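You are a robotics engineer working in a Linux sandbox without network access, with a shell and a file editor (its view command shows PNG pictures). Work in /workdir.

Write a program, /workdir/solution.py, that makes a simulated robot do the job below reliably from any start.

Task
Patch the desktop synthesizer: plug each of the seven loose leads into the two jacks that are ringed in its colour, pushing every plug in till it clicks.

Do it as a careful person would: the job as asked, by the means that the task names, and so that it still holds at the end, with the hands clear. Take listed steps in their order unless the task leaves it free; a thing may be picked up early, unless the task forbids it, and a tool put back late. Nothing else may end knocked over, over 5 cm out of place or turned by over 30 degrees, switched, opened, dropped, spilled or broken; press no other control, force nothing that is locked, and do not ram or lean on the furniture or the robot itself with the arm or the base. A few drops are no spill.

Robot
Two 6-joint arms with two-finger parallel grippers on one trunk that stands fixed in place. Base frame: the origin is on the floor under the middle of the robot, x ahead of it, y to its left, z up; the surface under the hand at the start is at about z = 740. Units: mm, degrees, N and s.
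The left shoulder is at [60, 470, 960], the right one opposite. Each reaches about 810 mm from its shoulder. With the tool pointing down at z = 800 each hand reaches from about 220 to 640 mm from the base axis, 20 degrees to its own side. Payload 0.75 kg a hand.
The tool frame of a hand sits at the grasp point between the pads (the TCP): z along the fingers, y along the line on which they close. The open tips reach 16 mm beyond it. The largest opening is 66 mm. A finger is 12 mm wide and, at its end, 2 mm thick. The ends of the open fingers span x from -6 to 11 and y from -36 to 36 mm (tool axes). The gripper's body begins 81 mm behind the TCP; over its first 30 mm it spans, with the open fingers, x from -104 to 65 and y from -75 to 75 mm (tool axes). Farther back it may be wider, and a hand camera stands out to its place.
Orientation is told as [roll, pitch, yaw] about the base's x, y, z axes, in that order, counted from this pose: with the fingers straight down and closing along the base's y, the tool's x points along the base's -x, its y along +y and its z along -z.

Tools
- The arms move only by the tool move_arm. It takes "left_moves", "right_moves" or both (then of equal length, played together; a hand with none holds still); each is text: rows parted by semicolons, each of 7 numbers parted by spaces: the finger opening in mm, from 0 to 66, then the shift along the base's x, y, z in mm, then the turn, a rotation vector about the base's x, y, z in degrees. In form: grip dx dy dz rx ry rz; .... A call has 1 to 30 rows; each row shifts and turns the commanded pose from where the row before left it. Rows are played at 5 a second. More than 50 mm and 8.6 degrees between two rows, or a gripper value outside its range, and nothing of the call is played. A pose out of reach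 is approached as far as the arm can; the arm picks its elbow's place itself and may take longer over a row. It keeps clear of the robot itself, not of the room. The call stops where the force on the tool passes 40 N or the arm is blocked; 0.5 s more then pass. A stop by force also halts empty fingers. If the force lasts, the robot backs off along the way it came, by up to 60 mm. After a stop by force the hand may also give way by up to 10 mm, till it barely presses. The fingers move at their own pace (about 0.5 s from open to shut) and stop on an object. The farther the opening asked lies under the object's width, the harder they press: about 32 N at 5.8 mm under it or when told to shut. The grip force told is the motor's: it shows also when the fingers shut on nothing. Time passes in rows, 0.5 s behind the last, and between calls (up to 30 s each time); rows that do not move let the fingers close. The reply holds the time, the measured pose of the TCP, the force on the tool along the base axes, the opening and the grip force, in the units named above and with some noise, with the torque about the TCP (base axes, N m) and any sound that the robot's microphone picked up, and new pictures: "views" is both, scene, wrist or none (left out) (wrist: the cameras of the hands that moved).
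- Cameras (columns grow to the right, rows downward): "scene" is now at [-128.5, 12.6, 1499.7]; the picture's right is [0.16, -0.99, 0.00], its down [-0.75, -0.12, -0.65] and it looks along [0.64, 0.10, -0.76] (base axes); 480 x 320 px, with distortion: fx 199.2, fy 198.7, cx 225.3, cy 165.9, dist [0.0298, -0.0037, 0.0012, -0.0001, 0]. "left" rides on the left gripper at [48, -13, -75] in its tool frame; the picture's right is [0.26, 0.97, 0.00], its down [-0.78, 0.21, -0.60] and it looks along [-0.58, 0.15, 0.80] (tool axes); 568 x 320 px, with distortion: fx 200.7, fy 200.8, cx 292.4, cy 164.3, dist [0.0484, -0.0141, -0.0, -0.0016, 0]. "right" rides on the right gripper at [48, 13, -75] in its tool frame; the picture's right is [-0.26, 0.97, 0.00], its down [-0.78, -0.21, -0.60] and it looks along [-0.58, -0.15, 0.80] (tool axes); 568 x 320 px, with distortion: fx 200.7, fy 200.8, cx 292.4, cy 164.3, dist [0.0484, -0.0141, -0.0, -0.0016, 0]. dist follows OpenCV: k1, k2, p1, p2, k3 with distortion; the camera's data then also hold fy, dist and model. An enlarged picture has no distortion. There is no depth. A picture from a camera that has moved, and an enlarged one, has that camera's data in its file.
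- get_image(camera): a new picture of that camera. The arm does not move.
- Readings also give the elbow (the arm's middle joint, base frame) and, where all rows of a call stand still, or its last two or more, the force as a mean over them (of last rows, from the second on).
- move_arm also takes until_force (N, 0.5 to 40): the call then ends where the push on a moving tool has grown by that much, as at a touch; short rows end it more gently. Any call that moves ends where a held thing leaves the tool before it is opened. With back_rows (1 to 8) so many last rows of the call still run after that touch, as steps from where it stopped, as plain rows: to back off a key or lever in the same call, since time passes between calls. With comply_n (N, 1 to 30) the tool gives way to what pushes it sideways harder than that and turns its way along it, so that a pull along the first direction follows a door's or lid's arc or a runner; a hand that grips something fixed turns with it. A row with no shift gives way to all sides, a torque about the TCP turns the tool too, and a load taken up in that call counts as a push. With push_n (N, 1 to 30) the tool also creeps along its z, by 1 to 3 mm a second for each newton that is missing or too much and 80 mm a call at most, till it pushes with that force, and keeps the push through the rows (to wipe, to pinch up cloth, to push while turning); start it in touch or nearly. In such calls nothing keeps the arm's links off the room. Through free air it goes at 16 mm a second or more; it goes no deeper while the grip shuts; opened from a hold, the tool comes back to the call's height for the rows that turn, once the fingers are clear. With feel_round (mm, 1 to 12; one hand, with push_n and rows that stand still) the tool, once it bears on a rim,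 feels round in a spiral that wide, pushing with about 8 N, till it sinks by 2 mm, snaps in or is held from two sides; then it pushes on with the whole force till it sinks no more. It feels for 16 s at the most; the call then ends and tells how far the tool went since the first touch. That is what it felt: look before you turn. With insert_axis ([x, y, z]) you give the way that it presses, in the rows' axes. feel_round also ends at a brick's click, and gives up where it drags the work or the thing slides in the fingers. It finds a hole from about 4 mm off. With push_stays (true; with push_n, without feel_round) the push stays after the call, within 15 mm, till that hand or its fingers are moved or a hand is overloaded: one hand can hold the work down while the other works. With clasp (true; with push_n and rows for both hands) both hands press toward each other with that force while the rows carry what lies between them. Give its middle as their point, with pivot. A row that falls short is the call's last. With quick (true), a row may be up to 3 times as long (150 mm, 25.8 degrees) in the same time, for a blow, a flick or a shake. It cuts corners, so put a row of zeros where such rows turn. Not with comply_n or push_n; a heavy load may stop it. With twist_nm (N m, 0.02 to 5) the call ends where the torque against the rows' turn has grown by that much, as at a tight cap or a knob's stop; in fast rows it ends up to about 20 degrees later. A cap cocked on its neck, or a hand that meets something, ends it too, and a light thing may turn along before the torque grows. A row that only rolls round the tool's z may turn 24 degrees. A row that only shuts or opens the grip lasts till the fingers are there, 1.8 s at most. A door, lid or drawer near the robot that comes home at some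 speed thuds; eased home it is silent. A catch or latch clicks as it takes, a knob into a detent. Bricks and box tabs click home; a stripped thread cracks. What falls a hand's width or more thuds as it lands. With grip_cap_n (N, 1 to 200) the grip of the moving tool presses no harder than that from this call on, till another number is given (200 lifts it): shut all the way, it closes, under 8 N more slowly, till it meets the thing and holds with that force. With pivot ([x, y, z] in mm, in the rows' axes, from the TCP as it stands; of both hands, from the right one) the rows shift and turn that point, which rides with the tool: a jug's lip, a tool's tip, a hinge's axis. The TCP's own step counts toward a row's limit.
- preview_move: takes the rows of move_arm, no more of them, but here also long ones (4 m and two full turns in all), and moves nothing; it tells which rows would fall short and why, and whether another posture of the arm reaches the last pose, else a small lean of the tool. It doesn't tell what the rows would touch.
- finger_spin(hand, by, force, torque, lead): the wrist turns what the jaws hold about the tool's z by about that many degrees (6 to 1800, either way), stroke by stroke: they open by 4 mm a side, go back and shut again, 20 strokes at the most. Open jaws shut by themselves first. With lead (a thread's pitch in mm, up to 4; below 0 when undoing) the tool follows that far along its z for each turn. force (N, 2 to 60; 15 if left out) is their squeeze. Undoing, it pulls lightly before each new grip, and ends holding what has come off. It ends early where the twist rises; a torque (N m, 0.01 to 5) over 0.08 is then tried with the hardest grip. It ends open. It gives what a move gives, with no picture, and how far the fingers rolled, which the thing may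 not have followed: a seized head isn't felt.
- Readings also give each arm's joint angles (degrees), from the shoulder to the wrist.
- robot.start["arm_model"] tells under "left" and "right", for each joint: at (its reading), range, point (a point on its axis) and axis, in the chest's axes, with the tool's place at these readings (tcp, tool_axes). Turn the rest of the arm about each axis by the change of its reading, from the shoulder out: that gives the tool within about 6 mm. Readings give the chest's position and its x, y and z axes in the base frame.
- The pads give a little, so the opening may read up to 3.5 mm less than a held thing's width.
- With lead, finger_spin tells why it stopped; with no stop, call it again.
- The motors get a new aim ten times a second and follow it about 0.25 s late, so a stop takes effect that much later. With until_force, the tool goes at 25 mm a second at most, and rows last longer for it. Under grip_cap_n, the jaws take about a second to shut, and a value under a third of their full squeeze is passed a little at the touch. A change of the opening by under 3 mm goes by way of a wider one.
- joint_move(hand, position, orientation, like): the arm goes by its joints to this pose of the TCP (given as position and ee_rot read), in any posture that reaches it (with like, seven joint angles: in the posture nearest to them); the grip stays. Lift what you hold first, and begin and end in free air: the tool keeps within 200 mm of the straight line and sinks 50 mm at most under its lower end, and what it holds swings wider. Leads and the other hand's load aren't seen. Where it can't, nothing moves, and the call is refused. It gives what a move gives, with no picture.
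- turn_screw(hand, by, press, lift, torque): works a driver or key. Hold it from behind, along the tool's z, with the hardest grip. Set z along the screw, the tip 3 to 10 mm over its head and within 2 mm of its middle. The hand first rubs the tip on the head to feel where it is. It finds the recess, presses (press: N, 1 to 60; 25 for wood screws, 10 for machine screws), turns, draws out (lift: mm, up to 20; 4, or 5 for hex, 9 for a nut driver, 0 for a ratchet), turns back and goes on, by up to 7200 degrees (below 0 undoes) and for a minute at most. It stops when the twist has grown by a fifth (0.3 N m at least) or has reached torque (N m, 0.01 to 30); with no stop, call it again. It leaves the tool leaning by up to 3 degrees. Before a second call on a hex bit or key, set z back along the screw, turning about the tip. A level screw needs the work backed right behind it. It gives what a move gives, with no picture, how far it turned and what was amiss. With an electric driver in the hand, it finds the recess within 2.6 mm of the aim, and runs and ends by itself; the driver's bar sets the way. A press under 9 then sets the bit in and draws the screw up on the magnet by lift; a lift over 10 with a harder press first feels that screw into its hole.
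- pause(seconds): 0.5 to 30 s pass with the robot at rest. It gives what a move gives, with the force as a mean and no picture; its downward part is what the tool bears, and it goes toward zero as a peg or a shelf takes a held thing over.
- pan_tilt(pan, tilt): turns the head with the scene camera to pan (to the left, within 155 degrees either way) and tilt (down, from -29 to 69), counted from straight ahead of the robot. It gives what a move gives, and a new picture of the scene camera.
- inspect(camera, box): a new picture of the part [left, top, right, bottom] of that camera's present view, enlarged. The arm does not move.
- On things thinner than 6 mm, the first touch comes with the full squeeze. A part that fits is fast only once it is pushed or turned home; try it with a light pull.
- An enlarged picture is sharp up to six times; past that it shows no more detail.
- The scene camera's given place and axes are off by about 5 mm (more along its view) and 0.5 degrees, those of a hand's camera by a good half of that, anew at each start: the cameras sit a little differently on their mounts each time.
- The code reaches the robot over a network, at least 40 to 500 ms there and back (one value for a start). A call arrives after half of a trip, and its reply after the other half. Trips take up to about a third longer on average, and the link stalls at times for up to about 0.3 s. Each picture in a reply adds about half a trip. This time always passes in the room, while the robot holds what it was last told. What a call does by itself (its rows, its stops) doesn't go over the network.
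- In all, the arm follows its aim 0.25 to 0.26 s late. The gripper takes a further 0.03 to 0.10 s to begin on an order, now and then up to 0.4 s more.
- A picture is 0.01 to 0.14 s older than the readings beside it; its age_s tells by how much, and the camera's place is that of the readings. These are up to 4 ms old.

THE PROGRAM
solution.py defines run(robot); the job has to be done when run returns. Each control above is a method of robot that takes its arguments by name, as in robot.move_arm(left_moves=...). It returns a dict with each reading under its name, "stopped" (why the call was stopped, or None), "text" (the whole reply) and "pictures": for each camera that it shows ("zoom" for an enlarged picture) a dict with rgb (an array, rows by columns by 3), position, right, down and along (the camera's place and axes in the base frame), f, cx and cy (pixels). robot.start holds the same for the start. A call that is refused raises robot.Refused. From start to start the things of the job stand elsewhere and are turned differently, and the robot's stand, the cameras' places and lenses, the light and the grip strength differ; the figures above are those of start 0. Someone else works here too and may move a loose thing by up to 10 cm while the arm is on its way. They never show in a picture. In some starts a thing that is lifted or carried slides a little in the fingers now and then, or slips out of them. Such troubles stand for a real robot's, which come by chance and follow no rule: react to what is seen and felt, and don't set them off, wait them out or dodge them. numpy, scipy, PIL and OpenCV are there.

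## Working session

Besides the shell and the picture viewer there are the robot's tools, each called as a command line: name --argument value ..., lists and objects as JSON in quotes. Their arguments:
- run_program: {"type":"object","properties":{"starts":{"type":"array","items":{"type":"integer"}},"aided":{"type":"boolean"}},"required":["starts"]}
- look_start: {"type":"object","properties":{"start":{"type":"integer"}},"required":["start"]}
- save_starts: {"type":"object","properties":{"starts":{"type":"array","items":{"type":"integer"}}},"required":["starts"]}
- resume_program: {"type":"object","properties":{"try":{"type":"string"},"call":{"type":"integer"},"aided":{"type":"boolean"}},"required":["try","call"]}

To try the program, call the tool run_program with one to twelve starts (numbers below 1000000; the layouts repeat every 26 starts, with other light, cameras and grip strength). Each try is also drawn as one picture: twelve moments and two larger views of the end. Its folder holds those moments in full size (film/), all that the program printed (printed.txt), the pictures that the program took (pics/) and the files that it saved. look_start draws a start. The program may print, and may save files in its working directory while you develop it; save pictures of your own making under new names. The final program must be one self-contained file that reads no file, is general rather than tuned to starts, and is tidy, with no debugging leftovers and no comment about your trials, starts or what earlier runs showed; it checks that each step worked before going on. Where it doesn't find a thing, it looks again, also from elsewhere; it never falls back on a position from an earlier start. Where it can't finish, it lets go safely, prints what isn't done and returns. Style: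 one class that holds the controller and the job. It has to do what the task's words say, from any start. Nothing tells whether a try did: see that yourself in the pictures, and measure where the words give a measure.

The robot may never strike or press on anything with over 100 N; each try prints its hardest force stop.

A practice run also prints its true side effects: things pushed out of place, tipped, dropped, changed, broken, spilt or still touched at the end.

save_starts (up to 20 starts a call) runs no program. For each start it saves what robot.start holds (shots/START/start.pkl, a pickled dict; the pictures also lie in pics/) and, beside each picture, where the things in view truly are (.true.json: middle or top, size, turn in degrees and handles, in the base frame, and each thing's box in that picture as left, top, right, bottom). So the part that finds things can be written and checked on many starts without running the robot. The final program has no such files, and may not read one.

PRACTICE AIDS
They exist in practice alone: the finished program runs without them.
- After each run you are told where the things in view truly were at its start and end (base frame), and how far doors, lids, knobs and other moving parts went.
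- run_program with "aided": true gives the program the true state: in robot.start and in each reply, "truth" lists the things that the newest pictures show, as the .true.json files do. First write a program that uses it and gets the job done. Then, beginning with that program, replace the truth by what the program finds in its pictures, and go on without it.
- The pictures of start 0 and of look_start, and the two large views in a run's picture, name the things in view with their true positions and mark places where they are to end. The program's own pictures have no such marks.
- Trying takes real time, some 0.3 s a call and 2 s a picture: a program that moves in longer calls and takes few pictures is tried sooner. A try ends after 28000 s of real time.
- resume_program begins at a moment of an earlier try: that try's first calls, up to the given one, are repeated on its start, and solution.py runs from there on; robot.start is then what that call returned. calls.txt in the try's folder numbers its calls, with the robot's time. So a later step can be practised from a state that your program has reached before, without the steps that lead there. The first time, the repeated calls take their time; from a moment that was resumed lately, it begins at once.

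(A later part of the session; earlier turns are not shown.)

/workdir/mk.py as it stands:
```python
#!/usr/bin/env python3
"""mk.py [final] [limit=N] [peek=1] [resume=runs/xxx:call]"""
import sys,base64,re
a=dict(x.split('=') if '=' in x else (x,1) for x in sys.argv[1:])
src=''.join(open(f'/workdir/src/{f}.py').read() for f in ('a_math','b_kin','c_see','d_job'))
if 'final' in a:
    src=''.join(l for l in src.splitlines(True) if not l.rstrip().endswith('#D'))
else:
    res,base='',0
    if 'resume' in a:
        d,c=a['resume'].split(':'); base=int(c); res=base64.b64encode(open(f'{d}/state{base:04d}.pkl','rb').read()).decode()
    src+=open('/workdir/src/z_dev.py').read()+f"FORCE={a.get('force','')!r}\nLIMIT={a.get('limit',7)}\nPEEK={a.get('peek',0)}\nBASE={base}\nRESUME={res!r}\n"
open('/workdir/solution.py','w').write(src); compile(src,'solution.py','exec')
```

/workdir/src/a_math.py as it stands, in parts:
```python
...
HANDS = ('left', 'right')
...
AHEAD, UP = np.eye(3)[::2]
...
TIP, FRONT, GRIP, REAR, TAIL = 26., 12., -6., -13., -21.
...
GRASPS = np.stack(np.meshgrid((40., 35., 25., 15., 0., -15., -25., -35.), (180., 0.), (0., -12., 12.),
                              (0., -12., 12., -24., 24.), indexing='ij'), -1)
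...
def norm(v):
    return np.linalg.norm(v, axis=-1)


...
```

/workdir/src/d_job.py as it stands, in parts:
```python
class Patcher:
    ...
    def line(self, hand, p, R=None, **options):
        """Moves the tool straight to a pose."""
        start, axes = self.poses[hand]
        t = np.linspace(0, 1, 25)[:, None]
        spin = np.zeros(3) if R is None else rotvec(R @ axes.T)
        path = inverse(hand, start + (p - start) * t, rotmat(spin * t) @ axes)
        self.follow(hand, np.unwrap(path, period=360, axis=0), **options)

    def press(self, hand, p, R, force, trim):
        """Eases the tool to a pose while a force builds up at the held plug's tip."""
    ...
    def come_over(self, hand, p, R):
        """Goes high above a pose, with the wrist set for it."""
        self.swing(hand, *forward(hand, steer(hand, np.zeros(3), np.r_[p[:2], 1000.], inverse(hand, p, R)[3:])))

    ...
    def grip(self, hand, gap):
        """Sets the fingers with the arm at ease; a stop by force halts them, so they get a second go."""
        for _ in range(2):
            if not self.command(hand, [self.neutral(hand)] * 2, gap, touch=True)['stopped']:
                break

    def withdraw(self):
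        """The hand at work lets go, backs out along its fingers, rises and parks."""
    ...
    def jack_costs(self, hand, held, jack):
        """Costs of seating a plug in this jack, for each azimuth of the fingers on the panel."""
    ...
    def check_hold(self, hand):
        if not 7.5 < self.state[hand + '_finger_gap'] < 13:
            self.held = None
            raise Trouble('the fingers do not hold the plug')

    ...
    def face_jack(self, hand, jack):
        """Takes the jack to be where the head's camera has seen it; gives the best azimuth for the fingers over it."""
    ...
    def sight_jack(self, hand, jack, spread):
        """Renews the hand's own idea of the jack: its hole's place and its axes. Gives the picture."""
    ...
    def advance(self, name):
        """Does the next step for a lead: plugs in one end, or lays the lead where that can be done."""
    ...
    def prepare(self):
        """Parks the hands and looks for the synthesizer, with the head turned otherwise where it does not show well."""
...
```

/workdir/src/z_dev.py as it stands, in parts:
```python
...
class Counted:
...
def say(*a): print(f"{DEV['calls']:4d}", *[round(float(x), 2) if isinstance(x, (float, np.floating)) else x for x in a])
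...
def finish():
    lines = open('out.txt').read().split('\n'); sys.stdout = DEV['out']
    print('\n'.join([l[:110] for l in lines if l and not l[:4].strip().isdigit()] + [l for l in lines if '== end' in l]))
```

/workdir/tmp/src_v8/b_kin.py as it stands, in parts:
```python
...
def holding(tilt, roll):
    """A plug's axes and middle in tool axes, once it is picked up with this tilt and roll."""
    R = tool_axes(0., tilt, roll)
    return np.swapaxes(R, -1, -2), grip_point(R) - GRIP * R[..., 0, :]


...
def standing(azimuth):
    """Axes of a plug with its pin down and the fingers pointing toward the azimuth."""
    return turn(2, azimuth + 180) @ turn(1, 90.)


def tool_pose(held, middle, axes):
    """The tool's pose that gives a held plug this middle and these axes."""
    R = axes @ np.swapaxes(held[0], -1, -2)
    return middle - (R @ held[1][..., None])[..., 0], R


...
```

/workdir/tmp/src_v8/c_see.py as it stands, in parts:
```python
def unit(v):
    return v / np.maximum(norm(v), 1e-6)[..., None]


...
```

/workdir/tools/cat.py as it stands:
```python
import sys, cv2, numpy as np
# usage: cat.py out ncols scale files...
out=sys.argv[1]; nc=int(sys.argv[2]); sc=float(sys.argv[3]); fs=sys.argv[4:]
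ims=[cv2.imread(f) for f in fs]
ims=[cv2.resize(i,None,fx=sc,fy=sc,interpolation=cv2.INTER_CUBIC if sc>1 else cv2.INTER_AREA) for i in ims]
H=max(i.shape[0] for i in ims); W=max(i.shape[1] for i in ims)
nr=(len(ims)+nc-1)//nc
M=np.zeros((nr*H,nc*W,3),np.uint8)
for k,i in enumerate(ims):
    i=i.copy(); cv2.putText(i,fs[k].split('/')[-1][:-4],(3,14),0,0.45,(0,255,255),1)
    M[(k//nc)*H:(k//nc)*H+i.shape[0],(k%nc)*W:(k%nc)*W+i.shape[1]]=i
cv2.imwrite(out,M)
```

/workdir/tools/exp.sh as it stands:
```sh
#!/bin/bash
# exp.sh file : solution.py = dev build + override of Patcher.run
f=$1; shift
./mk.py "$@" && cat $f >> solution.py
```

```bash
cd /workdir; ls runs/037_start151 | grep -v "^[vsm][0-9]\|^state" ; tail -32 runs/037_start151/calls.txt | cut -c1-260; tail -45 runs/037_start151/out.txt | cut -c1-200
```

```text
calls.txt
film
film.png
notes.pkl
out.txt
p0032.jpg
p0034.jpg
p0109.jpg
p0111.jpg
p0275.jpg
p0277.jpg
p0468.jpg
p0470.jpg
p0557.jpg
p0559.jpg
pics
printed.txt
solution.py
588 849.0 s joint_move
589 851.0 s move_arm
590 852.1 s move_arm
591 852.3 s inspect
592 854.0 s move_arm
593 855.1 s move_arm
594 855.3 s inspect
595 857.6 s move_arm
596 859.0 s move_arm
597 859.2 s inspect
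598 864.6 s move_arm
599 864.8 s inspect
600 866.6 s move_arm
601 867.9 s move_arm
602 869.2 s move_arm
603 869.4 s inspect
604 871.6 s move_arm
605 872.8 s move_arm
606 873.9 s move_arm
607 875.3 s move_arm
608 876.6 s move_arm
609 878.0 s move_arm
610 879.3 s move_arm
611 880.7 s move_arm
612 881.8 s move_arm
613 882.9 s move_arm
614 885.0 s move_arm
615 887.5 s joint_move
616 887.7 s inspect
617 888.0 s inspect
618 888.3 s inspect
619 888.6 s inspect
 576     miss [-0.5  0.2  0.1] [ 59.4  41.3  82.  -32.3  24.3  43.8] [-5.7, -10.0, 2.2]
 577    push 7 0 [-1.2 -0.4 -7.9] [0.6, 1.4, 6.9]
 578    heard snap move_arm
 578    push 11 0 [ -1.7  -0.9 -14.3] [0.2, 1.9, 10.2]
 579    push 17 0 [ -1.5  -0.4 -14.7] [-1.2, 0.6, 22.1]
 582     miss [-0.   0.  -1.5] [ 60.   21.1  90.4 -32.8  23.5  45.4] [1.8, 3.3, -4.5]
 583 == green t=838.3 real=1875 seated=[0, 1, 3, 6, 8, 10, 11, 12, 13, 14, 15, 16, 17]
 587   track [ 0.2 -0.1  0. ] [ 0.  -0.  -0.1] 218
 587   EMPTY []
 587   seen green [(0.99, array([ 355., -181.,  745.]), -90)]
 587  PLAN 2.43 right (355,-181)@-90 [ 40. 180.   0.  12.] jack 5 | pick 1.1 trail 0.0 seat [1.4 1.5]
 589     miss [ 0.5 -1.  -1.6] [ 61.3  45.6  77.3 -24.9  89.5 -33.3] [-6.0, -9.4, 1.4]
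 591    spot [ 344.2 -175.8  740.6] -82.43 pitch 14.49 agree 0.93 mount [-0.3 -2.3 -1.6]
 592     miss [-0.7 -0.3 -1.7] [ 60.3  50.   78.  -25.7  84.7 -31.8] [0.1, 2.2, 2.4]
 594    spot [ 343.7 -177.7  738.5] -83.54 pitch 4.58 agree 0.96 mount [-0.3 -2.3 -1.7]
 594    exact [-2.1 -0.6  3.9] pitch 3.18 count 72
 594    offset [-11.9   5.2  -2.6]
 595     miss [-0.8  0.3  1.4] [ 59.9  52.3  77.9 -26.1  82.8 -31. ] [-3.5, -0.7, 8.6]
 596    gap 9.4
 597    held [ 0.1  0.2 -0.7] pitch 2.84 count 69 needed 36 angle 47.16 slip 0.33 
 598     miss [ 0.4 -1.1 -2.3] [ 69.8  28.3 103.  -61.8  51.9 114.9] [4.1, 6.2, -3.9]
 599    panel right [-6.2  4.9 -0.1] [-1.1  0.6  3.2] count 293
 599    tip [-57.8   7.9  39.8] slant 0.34
 599    azimuth -10.0 oblique -53.42 glide [-0.9  0.1  1. ]
 600     miss [ 0.6 -0.   0.4] [ 66.5  30.2 100.1 -62.1  50.5 112.7] [-5.6, -7.1, 1.5]
 601     miss [-1.1 -0.2 -1. ] [ 64.2  33.8  99.1 -64.9  47.7 114.7] [-3.7, -6.7, 2.8]
 602     miss [-1.1 -0.7 -0.3] [ 63.6  34.6  98.8 -65.5  47.3 115.1] [-4.9, -7.4, 1.8]
 603    panel right [-0.3  0.1  0. ] [-1.1  0.6  3.2] count 242
 603    tip [-8.1  1.2  9.1] slant 0.14
 603    held [0.  0.  0.4] pitch -0.88 count 53 needed 67 angle 48.04 slip 0.22 
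 604     miss [-0.4  0.1 -1.3] [ 63.2  35.4  98.4 -66.   46.7 115.4] [-4.3, -7.2, 2.9]
 605     miss [-0.3  0.8  0.3] [ 62.9  35.7  98.  -66.1  46.5 115.4] [-4.9, -6.8, 3.0]
 606     miss [0.6 0.4 1.2] [ 62.4  36.1  98.  -67.   45.8 116.2] [-4.0, -5.5, 3.9]
 607    push 7 0 [-0.8 -1.1 -7.8] [2.1, 1.6, 7.3]
 608    push 11 0 [ -1.1  -1.2 -12. ] [2.2, 2.2, 14.5]
 609    push 15 0 [ -1.1  -0.3 -13.1] [0.2, 2.2, 23.7]
 610    heard snap move_arm
 610    push 20 0 [ -2.9  -0.  -16.7] [1.0, 0.0, 24.8]
 611    push 26 0 [ -6.3   1.3 -23.4] [4.9, 2.4, 27.5]
 614     miss [ 0.8  0.  -0.9] [ 64.4  12.1 106.2 -65.4  43.5 120.2] [1.0, -1.3, -5.0]
 615 == pass t=887.5 real=2020 seated=[0, 1, 3, 5, 6, 8, 10, 11, 12, 13, 14, 15, 16, 17]
 619   track [-0.1  0.1  0. ] [ 0.  -0.   0.1] 196
 619   EMPTY []
 619 == end t=887.5 real=2024 seated=[0, 1, 3, 5, 6, 8, 10, 11, 12, 13, 14, 15, 16, 17]
All seven leads are plugged in.
```

```bash
cd /workdir; cat > exp/e35.py <<'EOF'

def truth(reply, only=None):
    for t in reply.get('truth') or []:
        m = t.get('centre')
        if only is None: say('   T', {k: v for k, v in t.items() if k != 'box'})
        elif m is not None and 'plug' in str(t.get('name')) and norm(np.array(m[:2]) - only[:2]) < 22: say('     T', t['name'], m, t.get('foot_top_z'), t.get('tilt'))

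class Exp(Patcher):
    def regrip(self, hand, jack):
        def around(distance):
            p, R = tool_pose(self.held, self.hole + FRONT * UP, self.socket[0] @ standing(azimuth))
            return p + distance * unit(UP - R[:, 2]), R
        self.busy, self.held, self.facets = hand, holding(*GRASPS[0, 0, 0, 0, :2]), None
        azimuth = self.face_jack(hand, jack)
        self.come_over(hand, *around(110))
        for distance, spread in ((75, (12., 3.)), (35, (3., 1.))):
            self.line(hand, *around(distance), gap=18., speed=25., tolerance=14.)
            self.sight_jack(hand, jack, spread)
        self.line(hand, *around(0), speed=12., tolerance=10.)
        self.grip(hand, 0.)
        self.check_hold(hand)

    def run(self):
        truth(self.robot.start)
        self.prepare()
        truth(self.robot.inspect(camera='scene', box=[170, 90, 300, 190]))
        self.advance('green')
        truth(self.robot.inspect(camera='scene', box=[170, 90, 300, 190]))
        for jack in (14, 13, 5):
            hand = min(HANDS, key=lambda h: self.jack_costs(h, holding(*GRASPS[0, 0, 0, 0, :2]), jack).min())
            say('== regrip', jack, hand)
            try:
                self.regrip(hand, jack)
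                p, R = self.poses[hand]
                truth(self.state, self.jack(jack))
                for force in (-4, -8, -12, -16, -20, 0, 4, 8, 11, 14, 0, -8, -14, -20, 0):
                    r = self.press(hand, np.r_[p[:2], self.poses[hand][0][2] + np.sign(force)], R, force * UP, 0.)
                    say('   press', force, self.poses[hand][0] - p, self.state[hand + '_ft_force'])
                    truth(r, self.jack(jack))
            except Trouble as t:
                say('trouble', t)
            self.withdraw()
            truth(self.robot.inspect(camera='scene', box=[170, 90, 300, 190]), self.jack(jack))

def run(robot):
    robot = Counted(robot)
    Exp(robot).run()
    finish()
EOF
tools/exp.sh exp/e35.py resume=runs/037_start151:583
```

```text
(no output)
```

resume_program --try "037_start151" --call 583 --aided true

```text
start 151: the program ran to its end; ended at 966 s after 94 calls; force stops 1, the hardest at 44 N; side effects: none; picture: runs/039_start151/film.png
truly, at the start (base frame, mm): red bay lead middle [484.0, -495.0, 744.0]; red jack plug middle [394.0, -488.0, 745.0], turned 126.0 degrees; red jack plug middle [406.0, -450.0, 745.0], turned 139.0 degrees; yellow bay lead middle [444.0, 185.0, 749.0]; yellow jack plug middle [526.0, 224.0, 745.0], turned -24.0 degrees; yellow jack plug middle [534.0, 185.0, 745.0], turned -20.0 degrees; green bay lead middle [425.0, -297.0, 750.0]; green jack plug middle [336.0, -310.0, 745.0], turned 142.0 degrees; green jack plug middle [340.0, -270.0, 745.0], turned 144.0 degrees; blue bay lead middle [333.0, -48.0, 744.0]; blue jack plug middle [321.0, 41.0, 745.0], turned 47.0 degrees; blue jack plug middle [360.0, 38.0, 745.0], turned 61.0 degrees; purple bay lead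 middle [363.0, 205.0, 743.0]; purple jack plug middle [451.0, 221.0, 745.0], turned -25.0 degrees; purple jack plug middle [450.0, 193.0, 745.0], turned -7.0 degrees; orange bay lead middle [454.0, 270.0, 744.0]
truly, at the end (base frame, mm): red bay lead middle [404.0, -61.0, 778.0]; red jack plug middle [467.0, -3.0, 787.0], turned 140.0 degrees; red jack plug middle [350.0, -172.0, 748.0], turned 4.0 degrees; yellow bay lead middle [452.0, -21.0, 810.0]; yellow jack plug middle [460.0, 26.0, 792.0], turned -1.0 degrees; yellow jack plug middle [469.0, -67.0, 803.0], turned -114.0 degrees; green bay lead middle [413.0, -45.0, 803.0]; green jack plug middle [417.0, -82.0, 789.0], turned 59.0 degrees; green jack plug middle [418.0, 23.0, 792.0], turned 100.0 degrees; blue bay lead middle [470.0, -70.0, 801.0]; blue jack plug middle [467.0, -94.0, 794.0], turned 41.0 degrees; blue jack plug middle [421.0, -36.0, 792.0], turned 81.0 degrees; purple bay lead middle [444.0, -124.0, 809.0]; purple jack plug middle [470.0, -154.0, 792.0], turned 74.0 degrees; purple jack plug middle [426.0, -126.0, 792.0], turned -60.0 degrees; orange bay lead middle [453.0, -70.0, 803.0]
```

```bash
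cd /workdir; cat runs/039_start151/out.txt | cut -c1-260
```

```text
 583    T {'name': 'red bay lead', 'centre': [399.0, -64.0, 785.0], 'corners': [[480.0, -26.0, 829.0], [475.0, -17.0, 817.0], [335.0, -142.0, 748.0], [337.0, -154.0, 747.0]], 'top_z': 834.0}
 583    T {'name': 'red jack plug', 'centre': [467.0, -5.0, 800.0], 'size': [10.0, 12.0, 47.0], 'yaw': -70.0, 'tilt': 41, 'foot_top_z': [778.0, 822.0]}
 583    T {'name': 'red jack plug', 'centre': [340.0, -176.0, 746.0], 'size': [10.0, 12.0, 47.0], 'yaw': 8.0, 'tilt': 87, 'foot_top_z': [737.0, 755.0]}
 583    T {'name': 'yellow bay lead', 'centre': [448.0, -14.0, 811.0], 'corners': [[477.0, -59.0, 831.0], [462.0, 33.0, 799.0], [441.0, 28.0, 798.0], [417.0, -39.0, 811.0]], 'top_z': 836.0}
 583    T {'name': 'yellow jack plug', 'centre': [458.0, 27.0, 792.0], 'size': [10.0, 12.0, 47.0], 'yaw': -1.0, 'tilt': 0, 'foot_top_z': [768.0, 815.0]}
 583    T {'name': 'yellow jack plug', 'centre': [463.0, -63.0, 795.0], 'size': [10.0, 12.0, 47.0], 'yaw': -103.0, 'tilt': 0, 'foot_top_z': [771.0, 818.0]}
 583    T {'name': 'green bay lead', 'centre': [393.0, -62.0, 791.0], 'corners': [[434.0, 15.0, 827.0], [418.0, 25.0, 826.0], [318.0, -147.0, 745.0], [318.0, -147.0, 745.0]], 'top_z': 832.0}
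 583    T {'name': 'green jack plug', 'centre': [307.0, -167.0, 745.0], 'size': [10.0, 12.0, 47.0], 'yaw': 150.0, 'tilt': 90, 'foot_top_z': [737.0, 753.0]}
 583    T {'name': 'green jack plug', 'centre': [417.0, 24.0, 792.0], 'size': [10.0, 12.0, 47.0], 'yaw': 100.0, 'tilt': 1, 'foot_top_z': [768.0, 815.0]}
 583    T {'name': 'blue bay lead', 'centre': [466.0, -64.0, 811.0], 'corners': [[495.0, -42.0, 807.0], [420.0, -35.0, 818.0], [420.0, -36.0, 826.0], [478.0, -104.0, 816.0]], 'top_z': 838.0}
 583    T {'name': 'blue jack plug', 'centre': [465.0, -93.0, 794.0], 'size': [10.0, 12.0, 47.0], 'yaw': 41.0, 'tilt': 1, 'foot_top_z': [770.0, 817.0]}
 583    T {'name': 'blue jack plug', 'centre': [420.0, -35.0, 792.0], 'size': [10.0, 12.0, 47.0], 'yaw': 82.0, 'tilt': 0, 'foot_top_z': [768.0, 815.0]}
 583    T {'name': 'purple bay lead', 'centre': [439.0, -119.0, 821.0], 'corners': [[482.0, -148.0, 828.0], [422.0, -80.0, 808.0], [406.0, -92.0, 824.0], [470.0, -154.0, 830.0]], 'top_z': 832.0}
 583    T {'name': 'purple jack plug', 'centre': [469.0, -153.0, 792.0], 'size': [10.0, 12.0, 47.0], 'yaw': 74.0, 'tilt': 0, 'foot_top_z': [768.0, 815.0]}
 583    T {'name': 'purple jack plug', 'centre': [425.0, -125.0, 792.0], 'size': [10.0, 12.0, 47.0], 'yaw': -60.0, 'tilt': 0, 'foot_top_z': [768.0, 815.0]}
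 583    T {'name': 'orange bay lead', 'centre': [451.0, -70.0, 806.0], 'corners': [[483.0, -121.0, 822.0], [462.0, -33.0, 814.0], [413.0, -34.0, 799.0], [469.0, -124.0, 830.0]], 'top_z': 832.0}
 584    TRUE joint_move ('yellow jack plug', 458, 27) [458.0, 27.0, 792.0] [768.0, 815.0] 0
 584    TRUE joint_move ('yellow jack plug', 463, -63) [463.0, -63.0, 795.0] [771.0, 818.0] 0
 584    TRUE joint_move ('green jack plug', 417, 24) [417.0, 24.0, 792.0] [768.0, 815.0] 1
 584    TRUE joint_move ('blue jack plug', 465, -93) [465.0, -93.0, 794.0] [770.0, 817.0] 1
 584    TRUE joint_move ('blue jack plug', 420, -35) [420.0, -35.0, 792.0] [768.0, 815.0] 0
 584    TRUE joint_move ('purple jack plug', 469, -153) [469.0, -153.0, 792.0] [768.0, 815.0] 0
 584    TRUE joint_move ('purple jack plug', 425, -125) [425.0, -125.0, 792.0] [768.0, 815.0] 0
 587    T {'name': 'red bay lead', 'centre': [399.0, -64.0, 785.0], 'corners': [[480.0, -26.0, 829.0], [475.0, -17.0, 817.0], [335.0, -142.0, 748.0], [337.0, -154.0, 747.0]], 'top_z': 834.0}
 587    T {'name': 'red jack plug', 'centre': [467.0, -5.0, 800.0], 'size': [10.0, 12.0, 47.0], 'yaw': -70.0, 'tilt': 41, 'foot_top_z': [778.0, 822.0]}
 587    T {'name': 'red jack plug', 'centre': [340.0, -176.0, 746.0], 'size': [10.0, 12.0, 47.0], 'yaw': 8.0, 'tilt': 87, 'foot_top_z': [737.0, 755.0]}
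 587    T {'name': 'yellow bay lead', 'centre': [448.0, -14.0, 811.0], 'corners': [[477.0, -59.0, 831.0], [462.0, 33.0, 799.0], [441.0, 28.0, 798.0], [417.0, -39.0, 811.0]], 'top_z': 836.0}
 587    T {'name': 'yellow jack plug', 'centre': [458.0, 27.0, 792.0], 'size': [10.0, 12.0, 47.0], 'yaw': -1.0, 'tilt': 0, 'foot_top_z': [768.0, 815.0]}
 587    T {'name': 'yellow jack plug', 'centre': [463.0, -63.0, 795.0], 'size': [10.0, 12.0, 47.0], 'yaw': -103.0, 'tilt': 0, 'foot_top_z': [771.0, 818.0]}
 587    T {'name': 'green bay lead', 'centre': [393.0, -62.0, 791.0], 'corners': [[434.0, 15.0, 827.0], [418.0, 25.0, 826.0], [318.0, -147.0, 745.0], [318.0, -147.0, 745.0]], 'top_z': 832.0}
 587    T {'name': 'green jack plug', 'centre': [307.0, -167.0, 745.0], 'size': [10.0, 12.0, 47.0], 'yaw': 150.0, 'tilt': 90, 'foot_top_z': [737.0, 753.0]}
 587    T {'name': 'green jack plug', 'centre': [417.0, 24.0, 792.0], 'size': [10.0, 12.0, 47.0], 'yaw': 100.0, 'tilt': 1, 'foot_top_z': [768.0, 815.0]}
 587    T {'name': 'blue bay lead', 'centre': [466.0, -64.0, 811.0], 'corners': [[495.0, -42.0, 807.0], [420.0, -35.0, 818.0], [420.0, -36.0, 826.0], [478.0, -104.0, 816.0]], 'top_z': 838.0}
 587    T {'name': 'blue jack plug', 'centre': [465.0, -93.0, 794.0], 'size': [10.0, 12.0, 47.0], 'yaw': 41.0, 'tilt': 1, 'foot_top_z': [770.0, 817.0]}
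 587    T {'name': 'blue jack plug', 'centre': [420.0, -35.0, 792.0], 'size': [10.0, 12.0, 47.0], 'yaw': 82.0, 'tilt': 0, 'foot_top_z': [768.0, 815.0]}
 587    T {'name': 'purple bay lead', 'centre': [439.0, -119.0, 821.0], 'corners': [[482.0, -148.0, 828.0], [422.0, -80.0, 808.0], [406.0, -92.0, 824.0], [470.0, -154.0, 830.0]], 'top_z': 832.0}
 587    T {'name': 'purple jack plug', 'centre': [469.0, -153.0, 792.0], 'size': [10.0, 12.0, 47.0], 'yaw': 74.0, 'tilt': 0, 'foot_top_z': [768.0, 815.0]}
 587    T {'name': 'purple jack plug', 'centre': [425.0, -125.0, 792.0], 'size': [10.0, 12.0, 47.0], 'yaw': -60.0, 'tilt': 0, 'foot_top_z': [768.0, 815.0]}
 587    T {'name': 'orange bay lead', 'centre': [451.0, -70.0, 806.0], 'corners': [[483.0, -121.0, 822.0], [462.0, -33.0, 814.0], [413.0, -34.0, 799.0], [469.0, -124.0, 830.0]], 'top_z': 832.0}
 591   track [0.1 0.  0. ] [ 0.1 -0.  -0.1] 234
 591   EMPTY [8]
 591   seen green [(1.0, array([ 318., -164.,  745.]), -120)]
 591  PLAN 3.03 left (318,-164)@-120 [ 40. 180.   0.  24.] jack 5 | pick 2.0 trail 0.0 seat [1.  1.2]
 593     miss [-0.2 -0.5 -0.7] [ -61.7   55.8   56.5  -35.8   38.6 -123.1] [-7.5, 12.3, 2.8]
 595    spot [ 308.2 -174.   748.3] -120.62 pitch 7.86 agree 0.95 mount [ 2.4 -1.4 -1.8]
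 596     miss [-0.5  0.3 -0.8] [ -61.5   61.3   52.3  -36.9   37.9 -121.5] [-8.4, 11.3, 3.9]
 598    spot [ 306.1 -172.7  746.9] -120.55 pitch 3.92 agree 0.89 mount [ 2.4 -1.4 -1.8]
 598    exact [-2.6  0.4  5.4] pitch 0.3 count 79
 598    offset [-10.4  -7.3   7.3]
 599     miss [ 0.7 -0.7  2.2] [ -61.9   63.4   51.9  -38.5   36.1 -119.6] [-3.7, 8.4, 4.8]
 600    gap 10.8
 601    held [ 2.2  0.2 -0.6] pitch 2.48 count 68 needed 36 angle 47.54 slip 2.01 
 602     miss [-0.6 -0.1 -4.2] [-67.7  37.5  82.9  49.7  29.8 -65.2] [4.0, -11.0, -4.5]
 603    panel left [-8.7 -1.9  0.6] [-1.9 -0.1 -2.9] count 272
 603    tip [-44.8  42.8  38.1] slant 4.75
 603    azimuth -40.0 oblique 21.02 glide [-0.8  0.5  1. ]
 604     miss [-0.5  0.9 -0.6] [-66.   40.6  80.1  54.6  24.4 -69.3] [-5.0, 8.0, 3.1]
 605     miss [-0.8  1.  -0.8] [-64.8  45.8  74.8  54.1  23.7 -68.4] [-5.4, 9.4, 3.6]
 606     miss [-0.8  1.  -0.2] [-64.5  47.   73.5  53.5  23.5 -67.6] [-4.8, 10.0, 2.9]
 607    panel left [-0.2 -0.7  1.5] [-1.9 -0.3 -2.9] count 228
 607    tip [-7.8  6.1  6.9] slant 0.33
 607    held [-0.7  0.4  1.5] pitch -2.13 count 50 needed 64 angle 49.66 slip 0.12 
 608     miss [ 0.4 -0.7 -0.1] [-64.4  48.1  71.6  52.1  23.9 -65.6] [-4.4, 10.8, 2.8]
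 609     miss [-0.7  0.2  0.6] [-64.3  48.5  71.5  53.3  23.6 -66.9] [-4.3, 9.3, 4.8]
 610     miss [ 0.1 -0.3  0.4] [-64.   49.6  70.1  51.7  23.6 -65.3] [-6.8, 10.5, 3.3]
 611    TRUE move_arm ('green jack plug', 424, -95) [424.0, -95.0, 797.0] [773.0, 821.0] 2
 611    push 7 0 [-0.4 -1.  -7.6] [1.3, -2.9, 6.5]
 612    TRUE move_arm ('green jack plug', 424, -95) [423.0, -95.0, 793.0] [770.0, 817.0] 1
 612    push 11 0 [ -1.2  -0.6 -11.6] [-1.4, 2.2, 13.4]
 613    heard snap move_arm
 613    TRUE move_arm ('green jack plug', 424, -95) [423.0, -95.0, 793.0] [769.0, 816.0] 1
 613    push 15 0 [ -1.7  -1.2 -14.1] [-3.9, 4.1, 19.7]
 614    TRUE move_arm ('green jack plug', 424, -95) [423.0, -94.0, 793.0] [769.0, 817.0] 3
 614    push 21 0 [ -3.3  -0.2 -17.9] [-3.8, 7.7, 25.3]
 615    TRUE move_arm ('green jack plug', 424, -95) [423.0, -95.0, 794.0] [770.0, 818.0] 3
 616    TRUE move_arm ('green jack plug', 424, -95) [423.0, -95.0, 794.0] [771.0, 818.0] 2
 617     miss [-0.3 -0.  -0.9] [-64.8  29.5  80.9  52.5  22.4 -68.1] [2.1, -5.5, -2.5]
 619    T {'name': 'red bay lead', 'centre': [399.0, -63.0, 784.0], 'corners': [[479.0, -26.0, 829.0], [475.0, -17.0, 817.0], [336.0, -142.0, 748.0], [338.0, -154.0, 747.0]], 'top_z': 834.0}
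 619    T {'name': 'red jack plug', 'centre': [466.0, -5.0, 800.0], 'size': [10.0, 12.0, 47.0], 'yaw': -70.0, 'tilt': 42, 'foot_top_z': [778.0, 822.0]}
 619    T {'name': 'red jack plug', 'centre': [341.0, -175.0, 746.0], 'size': [10.0, 12.0, 47.0], 'yaw': 9.0, 'tilt': 88, 'foot_top_z': [737.0, 754.0]}
 619    T {'name': 'yellow bay lead', 'centre': [448.0, -15.0, 811.0], 'corners': [[477.0, -59.0, 831.0], [462.0, 33.0, 799.0], [441.0, 27.0, 798.0], [417.0, -40.0, 811.0]], 'top_z': 836.0}
 619    T {'name': 'yellow jack plug', 'centre': [458.0, 27.0, 792.0], 'size': [10.0, 12.0, 47.0], 'yaw': -1.0, 'tilt': 0, 'foot_top_z': [768.0, 815.0]}
 619    T {'name': 'yellow jack plug', 'centre': [463.0, -63.0, 795.0], 'size': [10.0, 12.0, 47.0], 'yaw': -103.0, 'tilt': 0, 'foot_top_z': [771.0, 818.0]}
 619    T {'name': 'green bay lead', 'centre': [420.0, -58.0, 814.0], 'corners': [[430.0, 21.0, 829.0], [417.0, 24.0, 814.0], [405.0, -107.0, 799.0], [428.0, -111.0, 832.0]], 'top_z': 842.0}
 619    T {'name': 'green jack plug', 'centre': [423.0, -95.0, 794.0], 'size': [10.0, 12.0, 47.0], 'yaw': -5.0, 'tilt': 2, 'foot_top_z': [771.0, 818.0]}
 619    T {'name': 'green jack plug', 'centre': [417.0, 24.0, 792.0], 'size': [10.0, 12.0, 47.0], 'yaw': 100.0, 'tilt': 0, 'foot_top_z': [768.0, 815.0]}
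 619    T {'name': 'blue bay lead', 'centre': [466.0, -64.0, 811.0], 'corners': [[495.0, -42.0, 807.0], [420.0, -35.0, 818.0], [420.0, -36.0, 826.0], [478.0, -104.0, 816.0]], 'top_z': 838.0}
 619    T {'name': 'blue jack plug', 'centre': [465.0, -93.0, 794.0], 'size': [10.0, 12.0, 47.0], 'yaw': 41.0, 'tilt': 1, 'foot_top_z': [770.0, 817.0]}
 619    T {'name': 'blue jack plug', 'centre': [420.0, -35.0, 792.0], 'size': [10.0, 12.0, 47.0], 'yaw': 82.0, 'tilt': 0, 'foot_top_z': [768.0, 815.0]}
 619    T {'name': 'purple bay lead', 'centre': [446.0, -123.0, 810.0], 'corners': [[482.0, -148.0, 829.0], [451.0, -89.0, 797.0], [418.0, -113.0, 785.0], [469.0, -153.0, 826.0]], 'top_z': 833.0}
 619    T {'name': 'purple jack plug', 'centre': [469.0, -153.0, 792.0], 'size': [10.0, 12.0, 47.0], 'yaw': 74.0, 'tilt': 0, 'foot_top_z': [768.0, 815.0]}
 619    T {'name': 'purple jack plug', 'centre': [425.0, -125.0, 792.0], 'size': [10.0, 12.0, 47.0], 'yaw': -60.0, 'tilt': 0, 'foot_top_z': [768.0, 815.0]}
 619    T {'name': 'orange bay lead', 'centre': [451.0, -69.0, 804.0], 'corners': [[483.0, -120.0, 821.0], [462.0, -33.0, 814.0], [412.0, -34.0, 797.0], [467.0, -123.0, 822.0]], 'top_z': 831.0}
 619 == regrip 14 right
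 621     miss [ 0.2 -0.4 -0.5] [  24.2   33.1   93.9   65.7   52.9 -111.3] [-7.0, -3.7, 2.4]
 622    panel right [-2.8 18.9  1. ] [-4.5 -3.   0. ] count 0
 622 trouble the rings do not show clearly
 623     miss [ 1.1  0.2 -0.1] [  21.4   17.9   98.9   66.1   52.6 -111.1] [3.0, 1.0, -4.2]
 625      T blue jack plug [465.0, -93.0, 794.0] [770.0, 817.0] 1
 625 == regrip 13 left
 627     miss [ 0.2  1.  -0.5] [-61.9  39.7  78.8  56.1  27.8 -72.4] [-4.7, 8.7, 2.6]
 628    panel left [-7.1  0.5 -0.9] [-1.6  0.1 -3. ] count 135
 628    tip [-19.7  17.2  54.4] slant 1.69
 629     miss [-0.3 -0.5  0.9] [-60.4  44.1  78.7  63.1  21.4 -78.5] [-4.0, 6.7, 5.2]
 630    panel left [-1.5 -1.5  0.1] [-1.6 -0.2 -2.9] count 191
 630    tip [-11.2  10.1  17.8] slant 0.43
 631    TRUE move_arm ('red jack plug', 464, -9) [464.0, -9.0, 790.0] [777.0, 803.0] 73
 631     miss [-0.7 -1.   3.1] [-60.   49.8  74.2  67.2  20.6 -82.5] [-5.1, 7.7, 5.9]
 632    TRUE move_arm ('red jack plug', 464, -9) [464.0, -9.0, 790.0] [777.0, 802.0] 74
 632      T yellow jack plug [465.0, -63.0, 795.0] [771.0, 818.0] 3
 633    TRUE move_arm ('red jack plug', 464, -9) [464.0, -9.0, 790.0] [778.0, 802.0] 74
 633    press -4 [-0.2  0.3 -0.2] [-1.0, -1.2, 8.4]
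 633      T yellow jack plug [465.0, -63.0, 795.0] [771.0, 818.0] 3
 634    TRUE move_arm ('yellow jack plug', 463, -63) [465.0, -63.0, 794.0] [770.0, 818.0] 3
 634    press -8 [-0.7  0.9 -0.8] [-2.3, 1.6, 13.7]
 634      T yellow jack plug [465.0, -63.0, 794.0] [770.0, 818.0] 3
 635    TRUE move_arm ('red jack plug', 464, -9) [464.0, -9.0, 789.0] [777.0, 801.0] 75
 635    TRUE move_arm ('yellow jack plug', 463, -63) [464.0, -63.0, 793.0] [770.0, 817.0] 3
 635    press -12 [-0.8  1.1 -1.4] [-1.4, -0.3, 16.2]
 635      T yellow jack plug [464.0, -63.0, 793.0] [770.0, 817.0] 3
 636    TRUE move_arm ('yellow jack plug', 463, -63) [464.0, -62.0, 793.0] [769.0, 817.0] 3
 636    press -16 [-0.9  1.3 -1.9] [-2.7, 2.9, 22.0]
 636      T yellow jack plug [464.0, -62.0, 793.0] [769.0, 817.0] 3
 637    press -20 [-1.8  1.7 -3.7] [-2.1, 3.8, 22.9]
 637      T yellow jack plug [464.0, -62.0, 793.0] [769.0, 817.0] 4
 638    TRUE move_arm ('red jack plug', 464, -9) [464.0, -8.0, 789.0] [778.0, 801.0] 77
 638    TRUE move_arm ('yellow jack plug', 463, -63) [464.0, -63.0, 792.0] [768.0, 815.0] 1
 638    TRUE move_arm ('blue jack plug', 465, -93) [465.0, -93.0, 794.0] [770.0, 818.0] 1
 638    press 0 [-2.3  1.5 -5.6] [-2.4, 1.5, 5.5]
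 638      T yellow jack plug [464.0, -63.0, 792.0] [768.0, 815.0] 1
 639    TRUE move_arm ('yellow jack plug', 463, -63) [464.0, -63.0, 792.0] [769.0, 816.0] 2
 639    press 4 [-1.6  1.1 -4.7] [-7.5, 9.9, -2.3]
 639      T yellow jack plug [464.0, -63.0, 792.0] [769.0, 816.0] 2
 640    TRUE move_arm ('yellow jack plug', 463, -63) [465.0, -64.0, 793.0] [769.0, 817.0] 3
 640    press 8 [-0.9  0.9 -3.4] [-7.1, 8.4, -5.3]
 640      T yellow jack plug [465.0, -64.0, 793.0] [769.0, 817.0] 3
 641    TRUE move_arm ('red jack plug', 464, -9) [465.0, -8.0, 789.0] [777.0, 801.0] 76
 641    TRUE move_arm ('yellow jack plug', 463, -63) [465.0, -64.0, 794.0] [770.0, 818.0] 3
 641    press 11 [-0.6  0.3 -2.4] [-5.5, 7.7, -10.2]
 641      T yellow jack plug [465.0, -64.0, 794.0] [770.0, 818.0] 3
 642    TRUE move_arm ('red jack plug', 464, -9) [466.0, -8.0, 789.0] [778.0, 800.0] 77
 642    TRUE move_arm ('yellow jack plug', 463, -63) [466.0, -65.0, 797.0] [773.0, 821.0] 5
 642    press 14 [ 0.5 -1.   0.2] [-5.5, 7.7, -10.6]
 642      T yellow jack plug [466.0, -65.0, 797.0] [773.0, 821.0] 5
 643    heard pop move_arm
 643    TRUE move_arm ('red jack plug', 464, -9) [467.0, -8.0, 789.0] [779.0, 799.0] 78
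 643    press 0 [ 2.9 -5.  15.7] [1.6, -3.1, 1.6]
 643      T yellow jack plug [468.0, -69.0, 813.0] [789.0, 837.0] 11
 644    TRUE move_arm ('red jack plug', 464, -9) [466.0, -8.0, 789.0] [779.0, 800.0] 77
 644    press -8 [-0.2  0.3  8.2] [6.7, -11.2, 4.3]
 644      T yellow jack plug [465.0, -63.0, 805.0] [780.0, 829.0] 11
 645    press -14 [-0.4  0.9  7.5] [1.0, -2.7, 17.4]
 645      T yellow jack plug [465.0, -63.0, 805.0] [780.0, 829.0] 11
 646    TRUE move_arm ('red jack plug', 464, -9) [466.0, -6.0, 789.0] [780.0, 797.0] 82
 646    press -20 [-4.3  3.3 -5. ] [2.4, -4.9, 15.4]
 646      T yellow jack plug [464.0, -61.0, 805.0] [780.0, 829.0] 6
 647    press 0 [-2.8  1.  -5.1] [-4.1, 4.0, 5.1]
 647      T yellow jack plug [466.0, -64.0, 806.0] [782.0, 830.0] 7
 649     miss [-1.7 -0.8 -2.6] [-61.4  28.3  85.5  70.   20.7 -85.6] [0.9, -0.7, -4.4]
 651      T yellow jack plug [469.0, -67.0, 803.0] [779.0, 827.0] 12
 651 == regrip 5 left
 653     miss [-0.1  0.  -0.1] [-66.1  40.4  77.4  54.6  27.7 -70.5] [-4.1, 9.1, 2.4]
 654    panel left [-6.2 -0.8  0.3] [-1.7 -0.3 -3. ] count 202
 654    tip [-18.8  19.8  53.6] slant 1.72
 655     miss [-0.2 -1.2  2. ] [-64.7  44.9  77.4  64.6  21.  -79.3] [-1.9, 4.1, 3.5]
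 656    panel left [-1.5 -0.8 -0.2] [-1.6 -0.1 -3. ] count 222
 656    tip [-9.9  9.  19.6] slant 0.71
 657     miss [-0.5  0.2 -0.5] [-64.   50.9  72.6  64.8  20.1 -79.2] [-4.7, 10.0, 3.7]
 658      T green jack plug [424.0, -96.0, 794.0] [771.0, 818.0] 1
 659    TRUE move_arm ('green jack plug', 424, -95) [424.0, -96.0, 794.0] [770.0, 818.0] 1
 659    press -4 [-0.3 -0.1 -0.5] [-0.1, -2.9, 6.7]
 659      T green jack plug [424.0, -96.0, 794.0] [770.0, 818.0] 1
 660    TRUE move_arm ('green jack plug', 424, -95) [424.0, -96.0, 794.0] [770.0, 817.0] 1
 660    press -8 [-0.1 -0.3 -1.2] [1.4, -3.9, 8.6]
 660      T green jack plug [424.0, -96.0, 794.0] [770.0, 817.0] 1
 661    TRUE move_arm ('green jack plug', 424, -95) [424.0, -95.0, 792.0] [769.0, 816.0] 3
 661    press -12 [-0.7  0.2 -2.5] [0.8, -1.1, 12.7]
 661      T green jack plug [424.0, -95.0, 792.0] [769.0, 816.0] 3
 662    TRUE move_arm ('green jack plug', 424, -95) [424.0, -95.0, 792.0] [768.0, 816.0] 4
 662    press -16 [-0.8  0.3 -3.6] [1.9, -3.3, 15.1]
 662      T green jack plug [424.0, -95.0, 792.0] [768.0, 816.0] 4
 663    press -20 [-0.9  0.3 -3.8] [0.5, -1.2, 22.0]
 663      T green jack plug [424.0, -95.0, 792.0] [768.0, 816.0] 4
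 664    press 0 [-0.9  0.3 -3.5] [-2.7, 5.4, 5.9]
 664      T green jack plug [424.0, -96.0, 792.0] [768.0, 816.0] 3
 665    press 4 [-0.9  0.5 -2.8] [-4.0, 6.6, -4.2]
 665      T green jack plug [424.0, -96.0, 792.0] [768.0, 816.0] 3
 666    TRUE move_arm ('green jack plug', 424, -95) [424.0, -96.0, 794.0] [770.0, 817.0] 1
 666    press 8 [-0.1 -0.1 -1.1] [-4.4, 4.7, -6.2]
 666      T green jack plug [424.0, -96.0, 794.0] [770.0, 817.0] 1
 667    TRUE move_arm ('green jack plug', 424, -95) [425.0, -97.0, 795.0] [771.0, 819.0] 2
 667    press 11 [ 0.4 -1.1  0.5] [-3.8, 6.4, -10.5]
 667      T green jack plug [425.0, -97.0, 795.0] [771.0, 819.0] 2
 668    press 14 [ 1.6 -2.4  3.6] [-2.9, 1.1, -11.1]
 668      T green jack plug [426.0, -98.0, 798.0] [774.0, 822.0] 5
 669    heard pop move_arm
 669    press 0 [ 3.  -6.2 21. ] [1.0, -1.9, 1.3]
 669      T green jack plug [427.0, -102.0, 816.0] [791.0, 840.0] 7
 670    press -8 [-0.2  0.9 10.9] [5.7, -10.9, 2.4]
 670      T green jack plug [423.0, -94.0, 805.0] [781.0, 829.0] 8
 671    press -14 [-0.4  1.5 10.3] [-2.9, 5.8, 18.5]
 671      T green jack plug [423.0, -93.0, 805.0] [781.0, 829.0] 7
 672    press -20 [-0.2  1.2  9.8] [-0.1, 1.0, 23.2]
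 672      T green jack plug [423.0, -93.0, 805.0] [781.0, 829.0] 7
 673    press 0 [0.2 0.9 9.6] [-1.3, 2.6, 4.1]
 673      T green jack plug [424.0, -94.0, 805.0] [781.0, 829.0] 7
 675    TRUE move_arm ('green jack plug', 424, -95) [418.0, -82.0, 790.0] [780.0, 799.0] 94
 675     miss [ 0.2 -1.5 -2.9] [-65.   29.5  83.   63.8  20.6 -77.2] [1.8, -3.6, -3.6]
 676    TRUE joint_move ('green jack plug', 424, -95) [417.0, -82.0, 789.0] [778.0, 800.0] 98
 677      T green jack plug [417.0, -82.0, 789.0] [778.0, 800.0] 98
```

```bash
cd /workdir; ls runs/039_start151 runs/039_start151/pics | head -80; cat tools/zs.py; cat tools/t_high.py
```

```text
runs/039_start151:
calls.txt
film
film.png
notes.pkl
out.txt
pics
printed.txt
s0591.jpg
solution.py
v0595.jpg
v0598.jpg
v0601.jpg
v0603.jpg
v0607.jpg
v0622.jpg
v0628.jpg
v0630.jpg
v0654.jpg
v0656.jpg

runs/039_start151/pics:
639_scene.json
639_scene.png
640_zoom.json
640_zoom.png
641_zoom.json
641_zoom.png
642_zoom.json
642_zoom.png
643_zoom.json
643_zoom.png
644_zoom.json
644_zoom.png
648_zoom.json
648_zoom.png
651_zoom.json
651_zoom.png
654_zoom.json
654_zoom.png
656_zoom.json
656_zoom.png
660_zoom.json
660_zoom.png
673_zoom.json
673_zoom.png
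676_zoom.json
676_zoom.png
679_zoom.json
679_zoom.png
682_zoom.json
682_zoom.png
684_zoom.json
684_zoom.png
705_zoom.json
705_zoom.png
709_zoom.json
709_zoom.png
711_zoom.json
711_zoom.png
732_zoom.json
732_zoom.png
exec(open('/workdir/tools/lib.py').read())
run=sys.argv[1]; Z=zooms(run); ims=[]
for c in sys.argv[3:]:
    im=cv2.imread(Z[int(c)]); im=cv2.resize(im,(int(im.shape[1]*320/im.shape[0]),320)); cv2.putText(im,c,(4,16),0,0.6,(0,255,255),2); ims.append(im)
cv2.imwrite('/workdir/tmp/a.png',tile(ims,int(sys.argv[2])))
exec(open('/workdir/tools/lib.py').read())
run,jack,first=sys.argv[1],int(sys.argv[2]),int(sys.argv[3]); ims=[]
for kind,call,k in notes(run):
    if kind=='panel' and call>first:
        pic=k['picture']; pivot=k['panel'][1]+JACKS[k['jack']]@k['panel'][0].T
        pose,c=locate_panel(pic,k['palette'],k['rings'],k['panel'],pivot,np.repeat(k['spread'],3))
        P=pose[1]+JACKS[jack]@pose[0].T; uv=project(pic,P+8*pose[0][:,2])
        if not in_view(pic,uv): continue
        s=int(20*pic['f']/norm(P-pic['position']))
        im=cv2.resize(cv2.getRectSubPix(pic['rgb'][:,:,::-1].copy(),(2*s,2*s),tuple(uv)),(180,180),interpolation=cv2.INTER_CUBIC)[::-1,::-1].copy()
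        cv2.putText(im,str(call),(3,14),0,0.5,(0,255,255)); ims.append(im)
cv2.imwrite('/workdir/tmp/a.png',tile(ims[:16],8))
```

```bash
cd /workdir; python3 tools/cat.py tmp/a.png 2 1.3 runs/039_start151/pics/{682,684,709,711}_zoom.png
```

```text
(no output)
```

View /workdir/tmp/a.png

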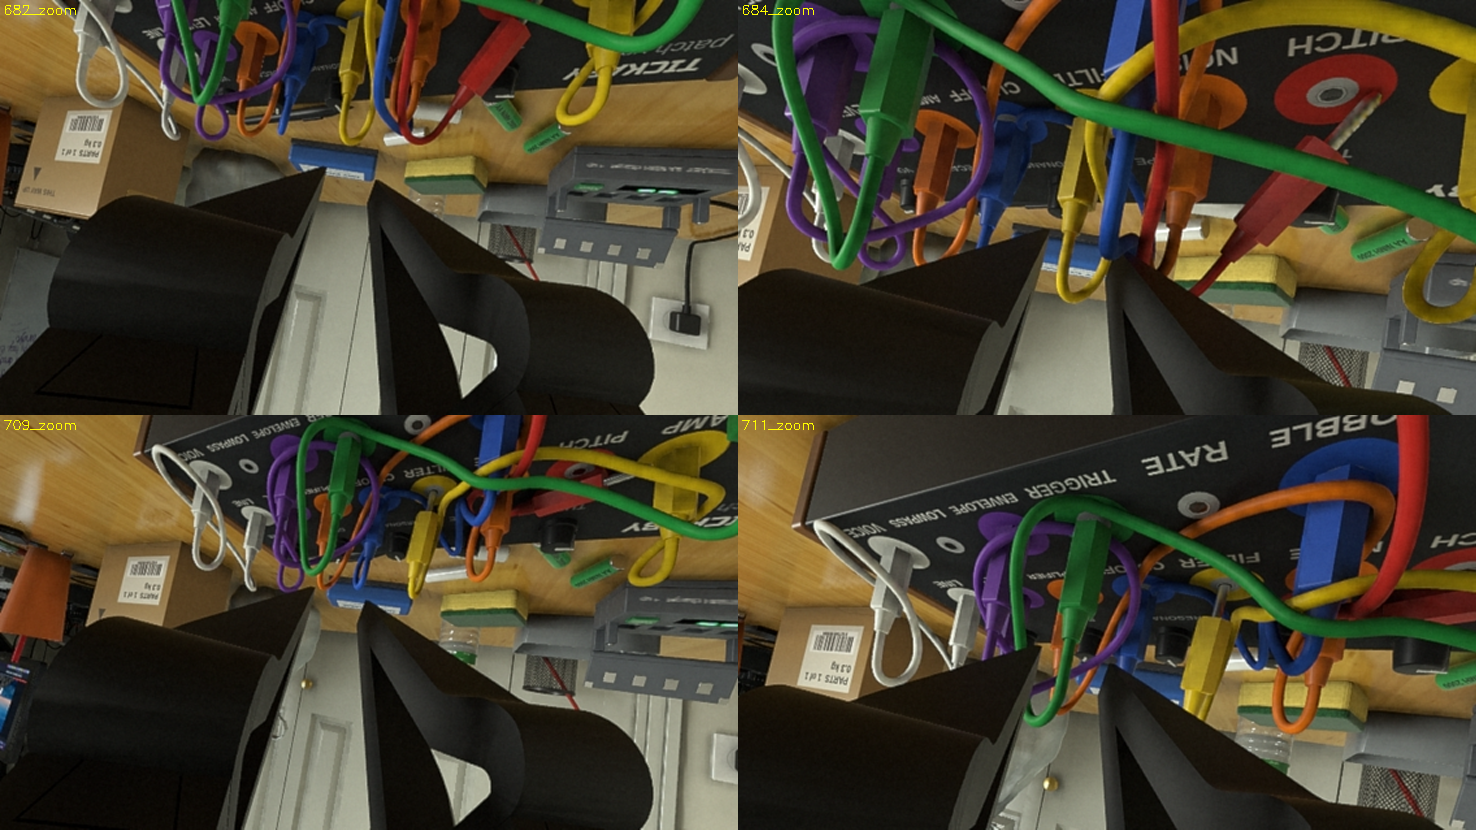

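```bash
cd /workdir; python3 - <<'EOF'
import cv2, numpy as np
def crop(n,x,y,s):
    im=cv2.imread(f'runs/039_start151/pics/{n}_zoom.png')
    return cv2.resize(cv2.getRectSubPix(im,(s,s),(x,y)),(420,420),interpolation=cv2.INTER_CUBIC)[::-1,::-1]
ims=[crop(711,275,95,110),crop(709,265,30,70),crop(684,125,30,110),crop(684,205,105,90),crop(684,260,110,90),crop(711,305,150,80)]
cv2.imwrite('tmp/a.png',np.vstack([np.hstack(ims[:3]),np.hstack(ims[3:])]))
EOF
```

```text
(no output)
```

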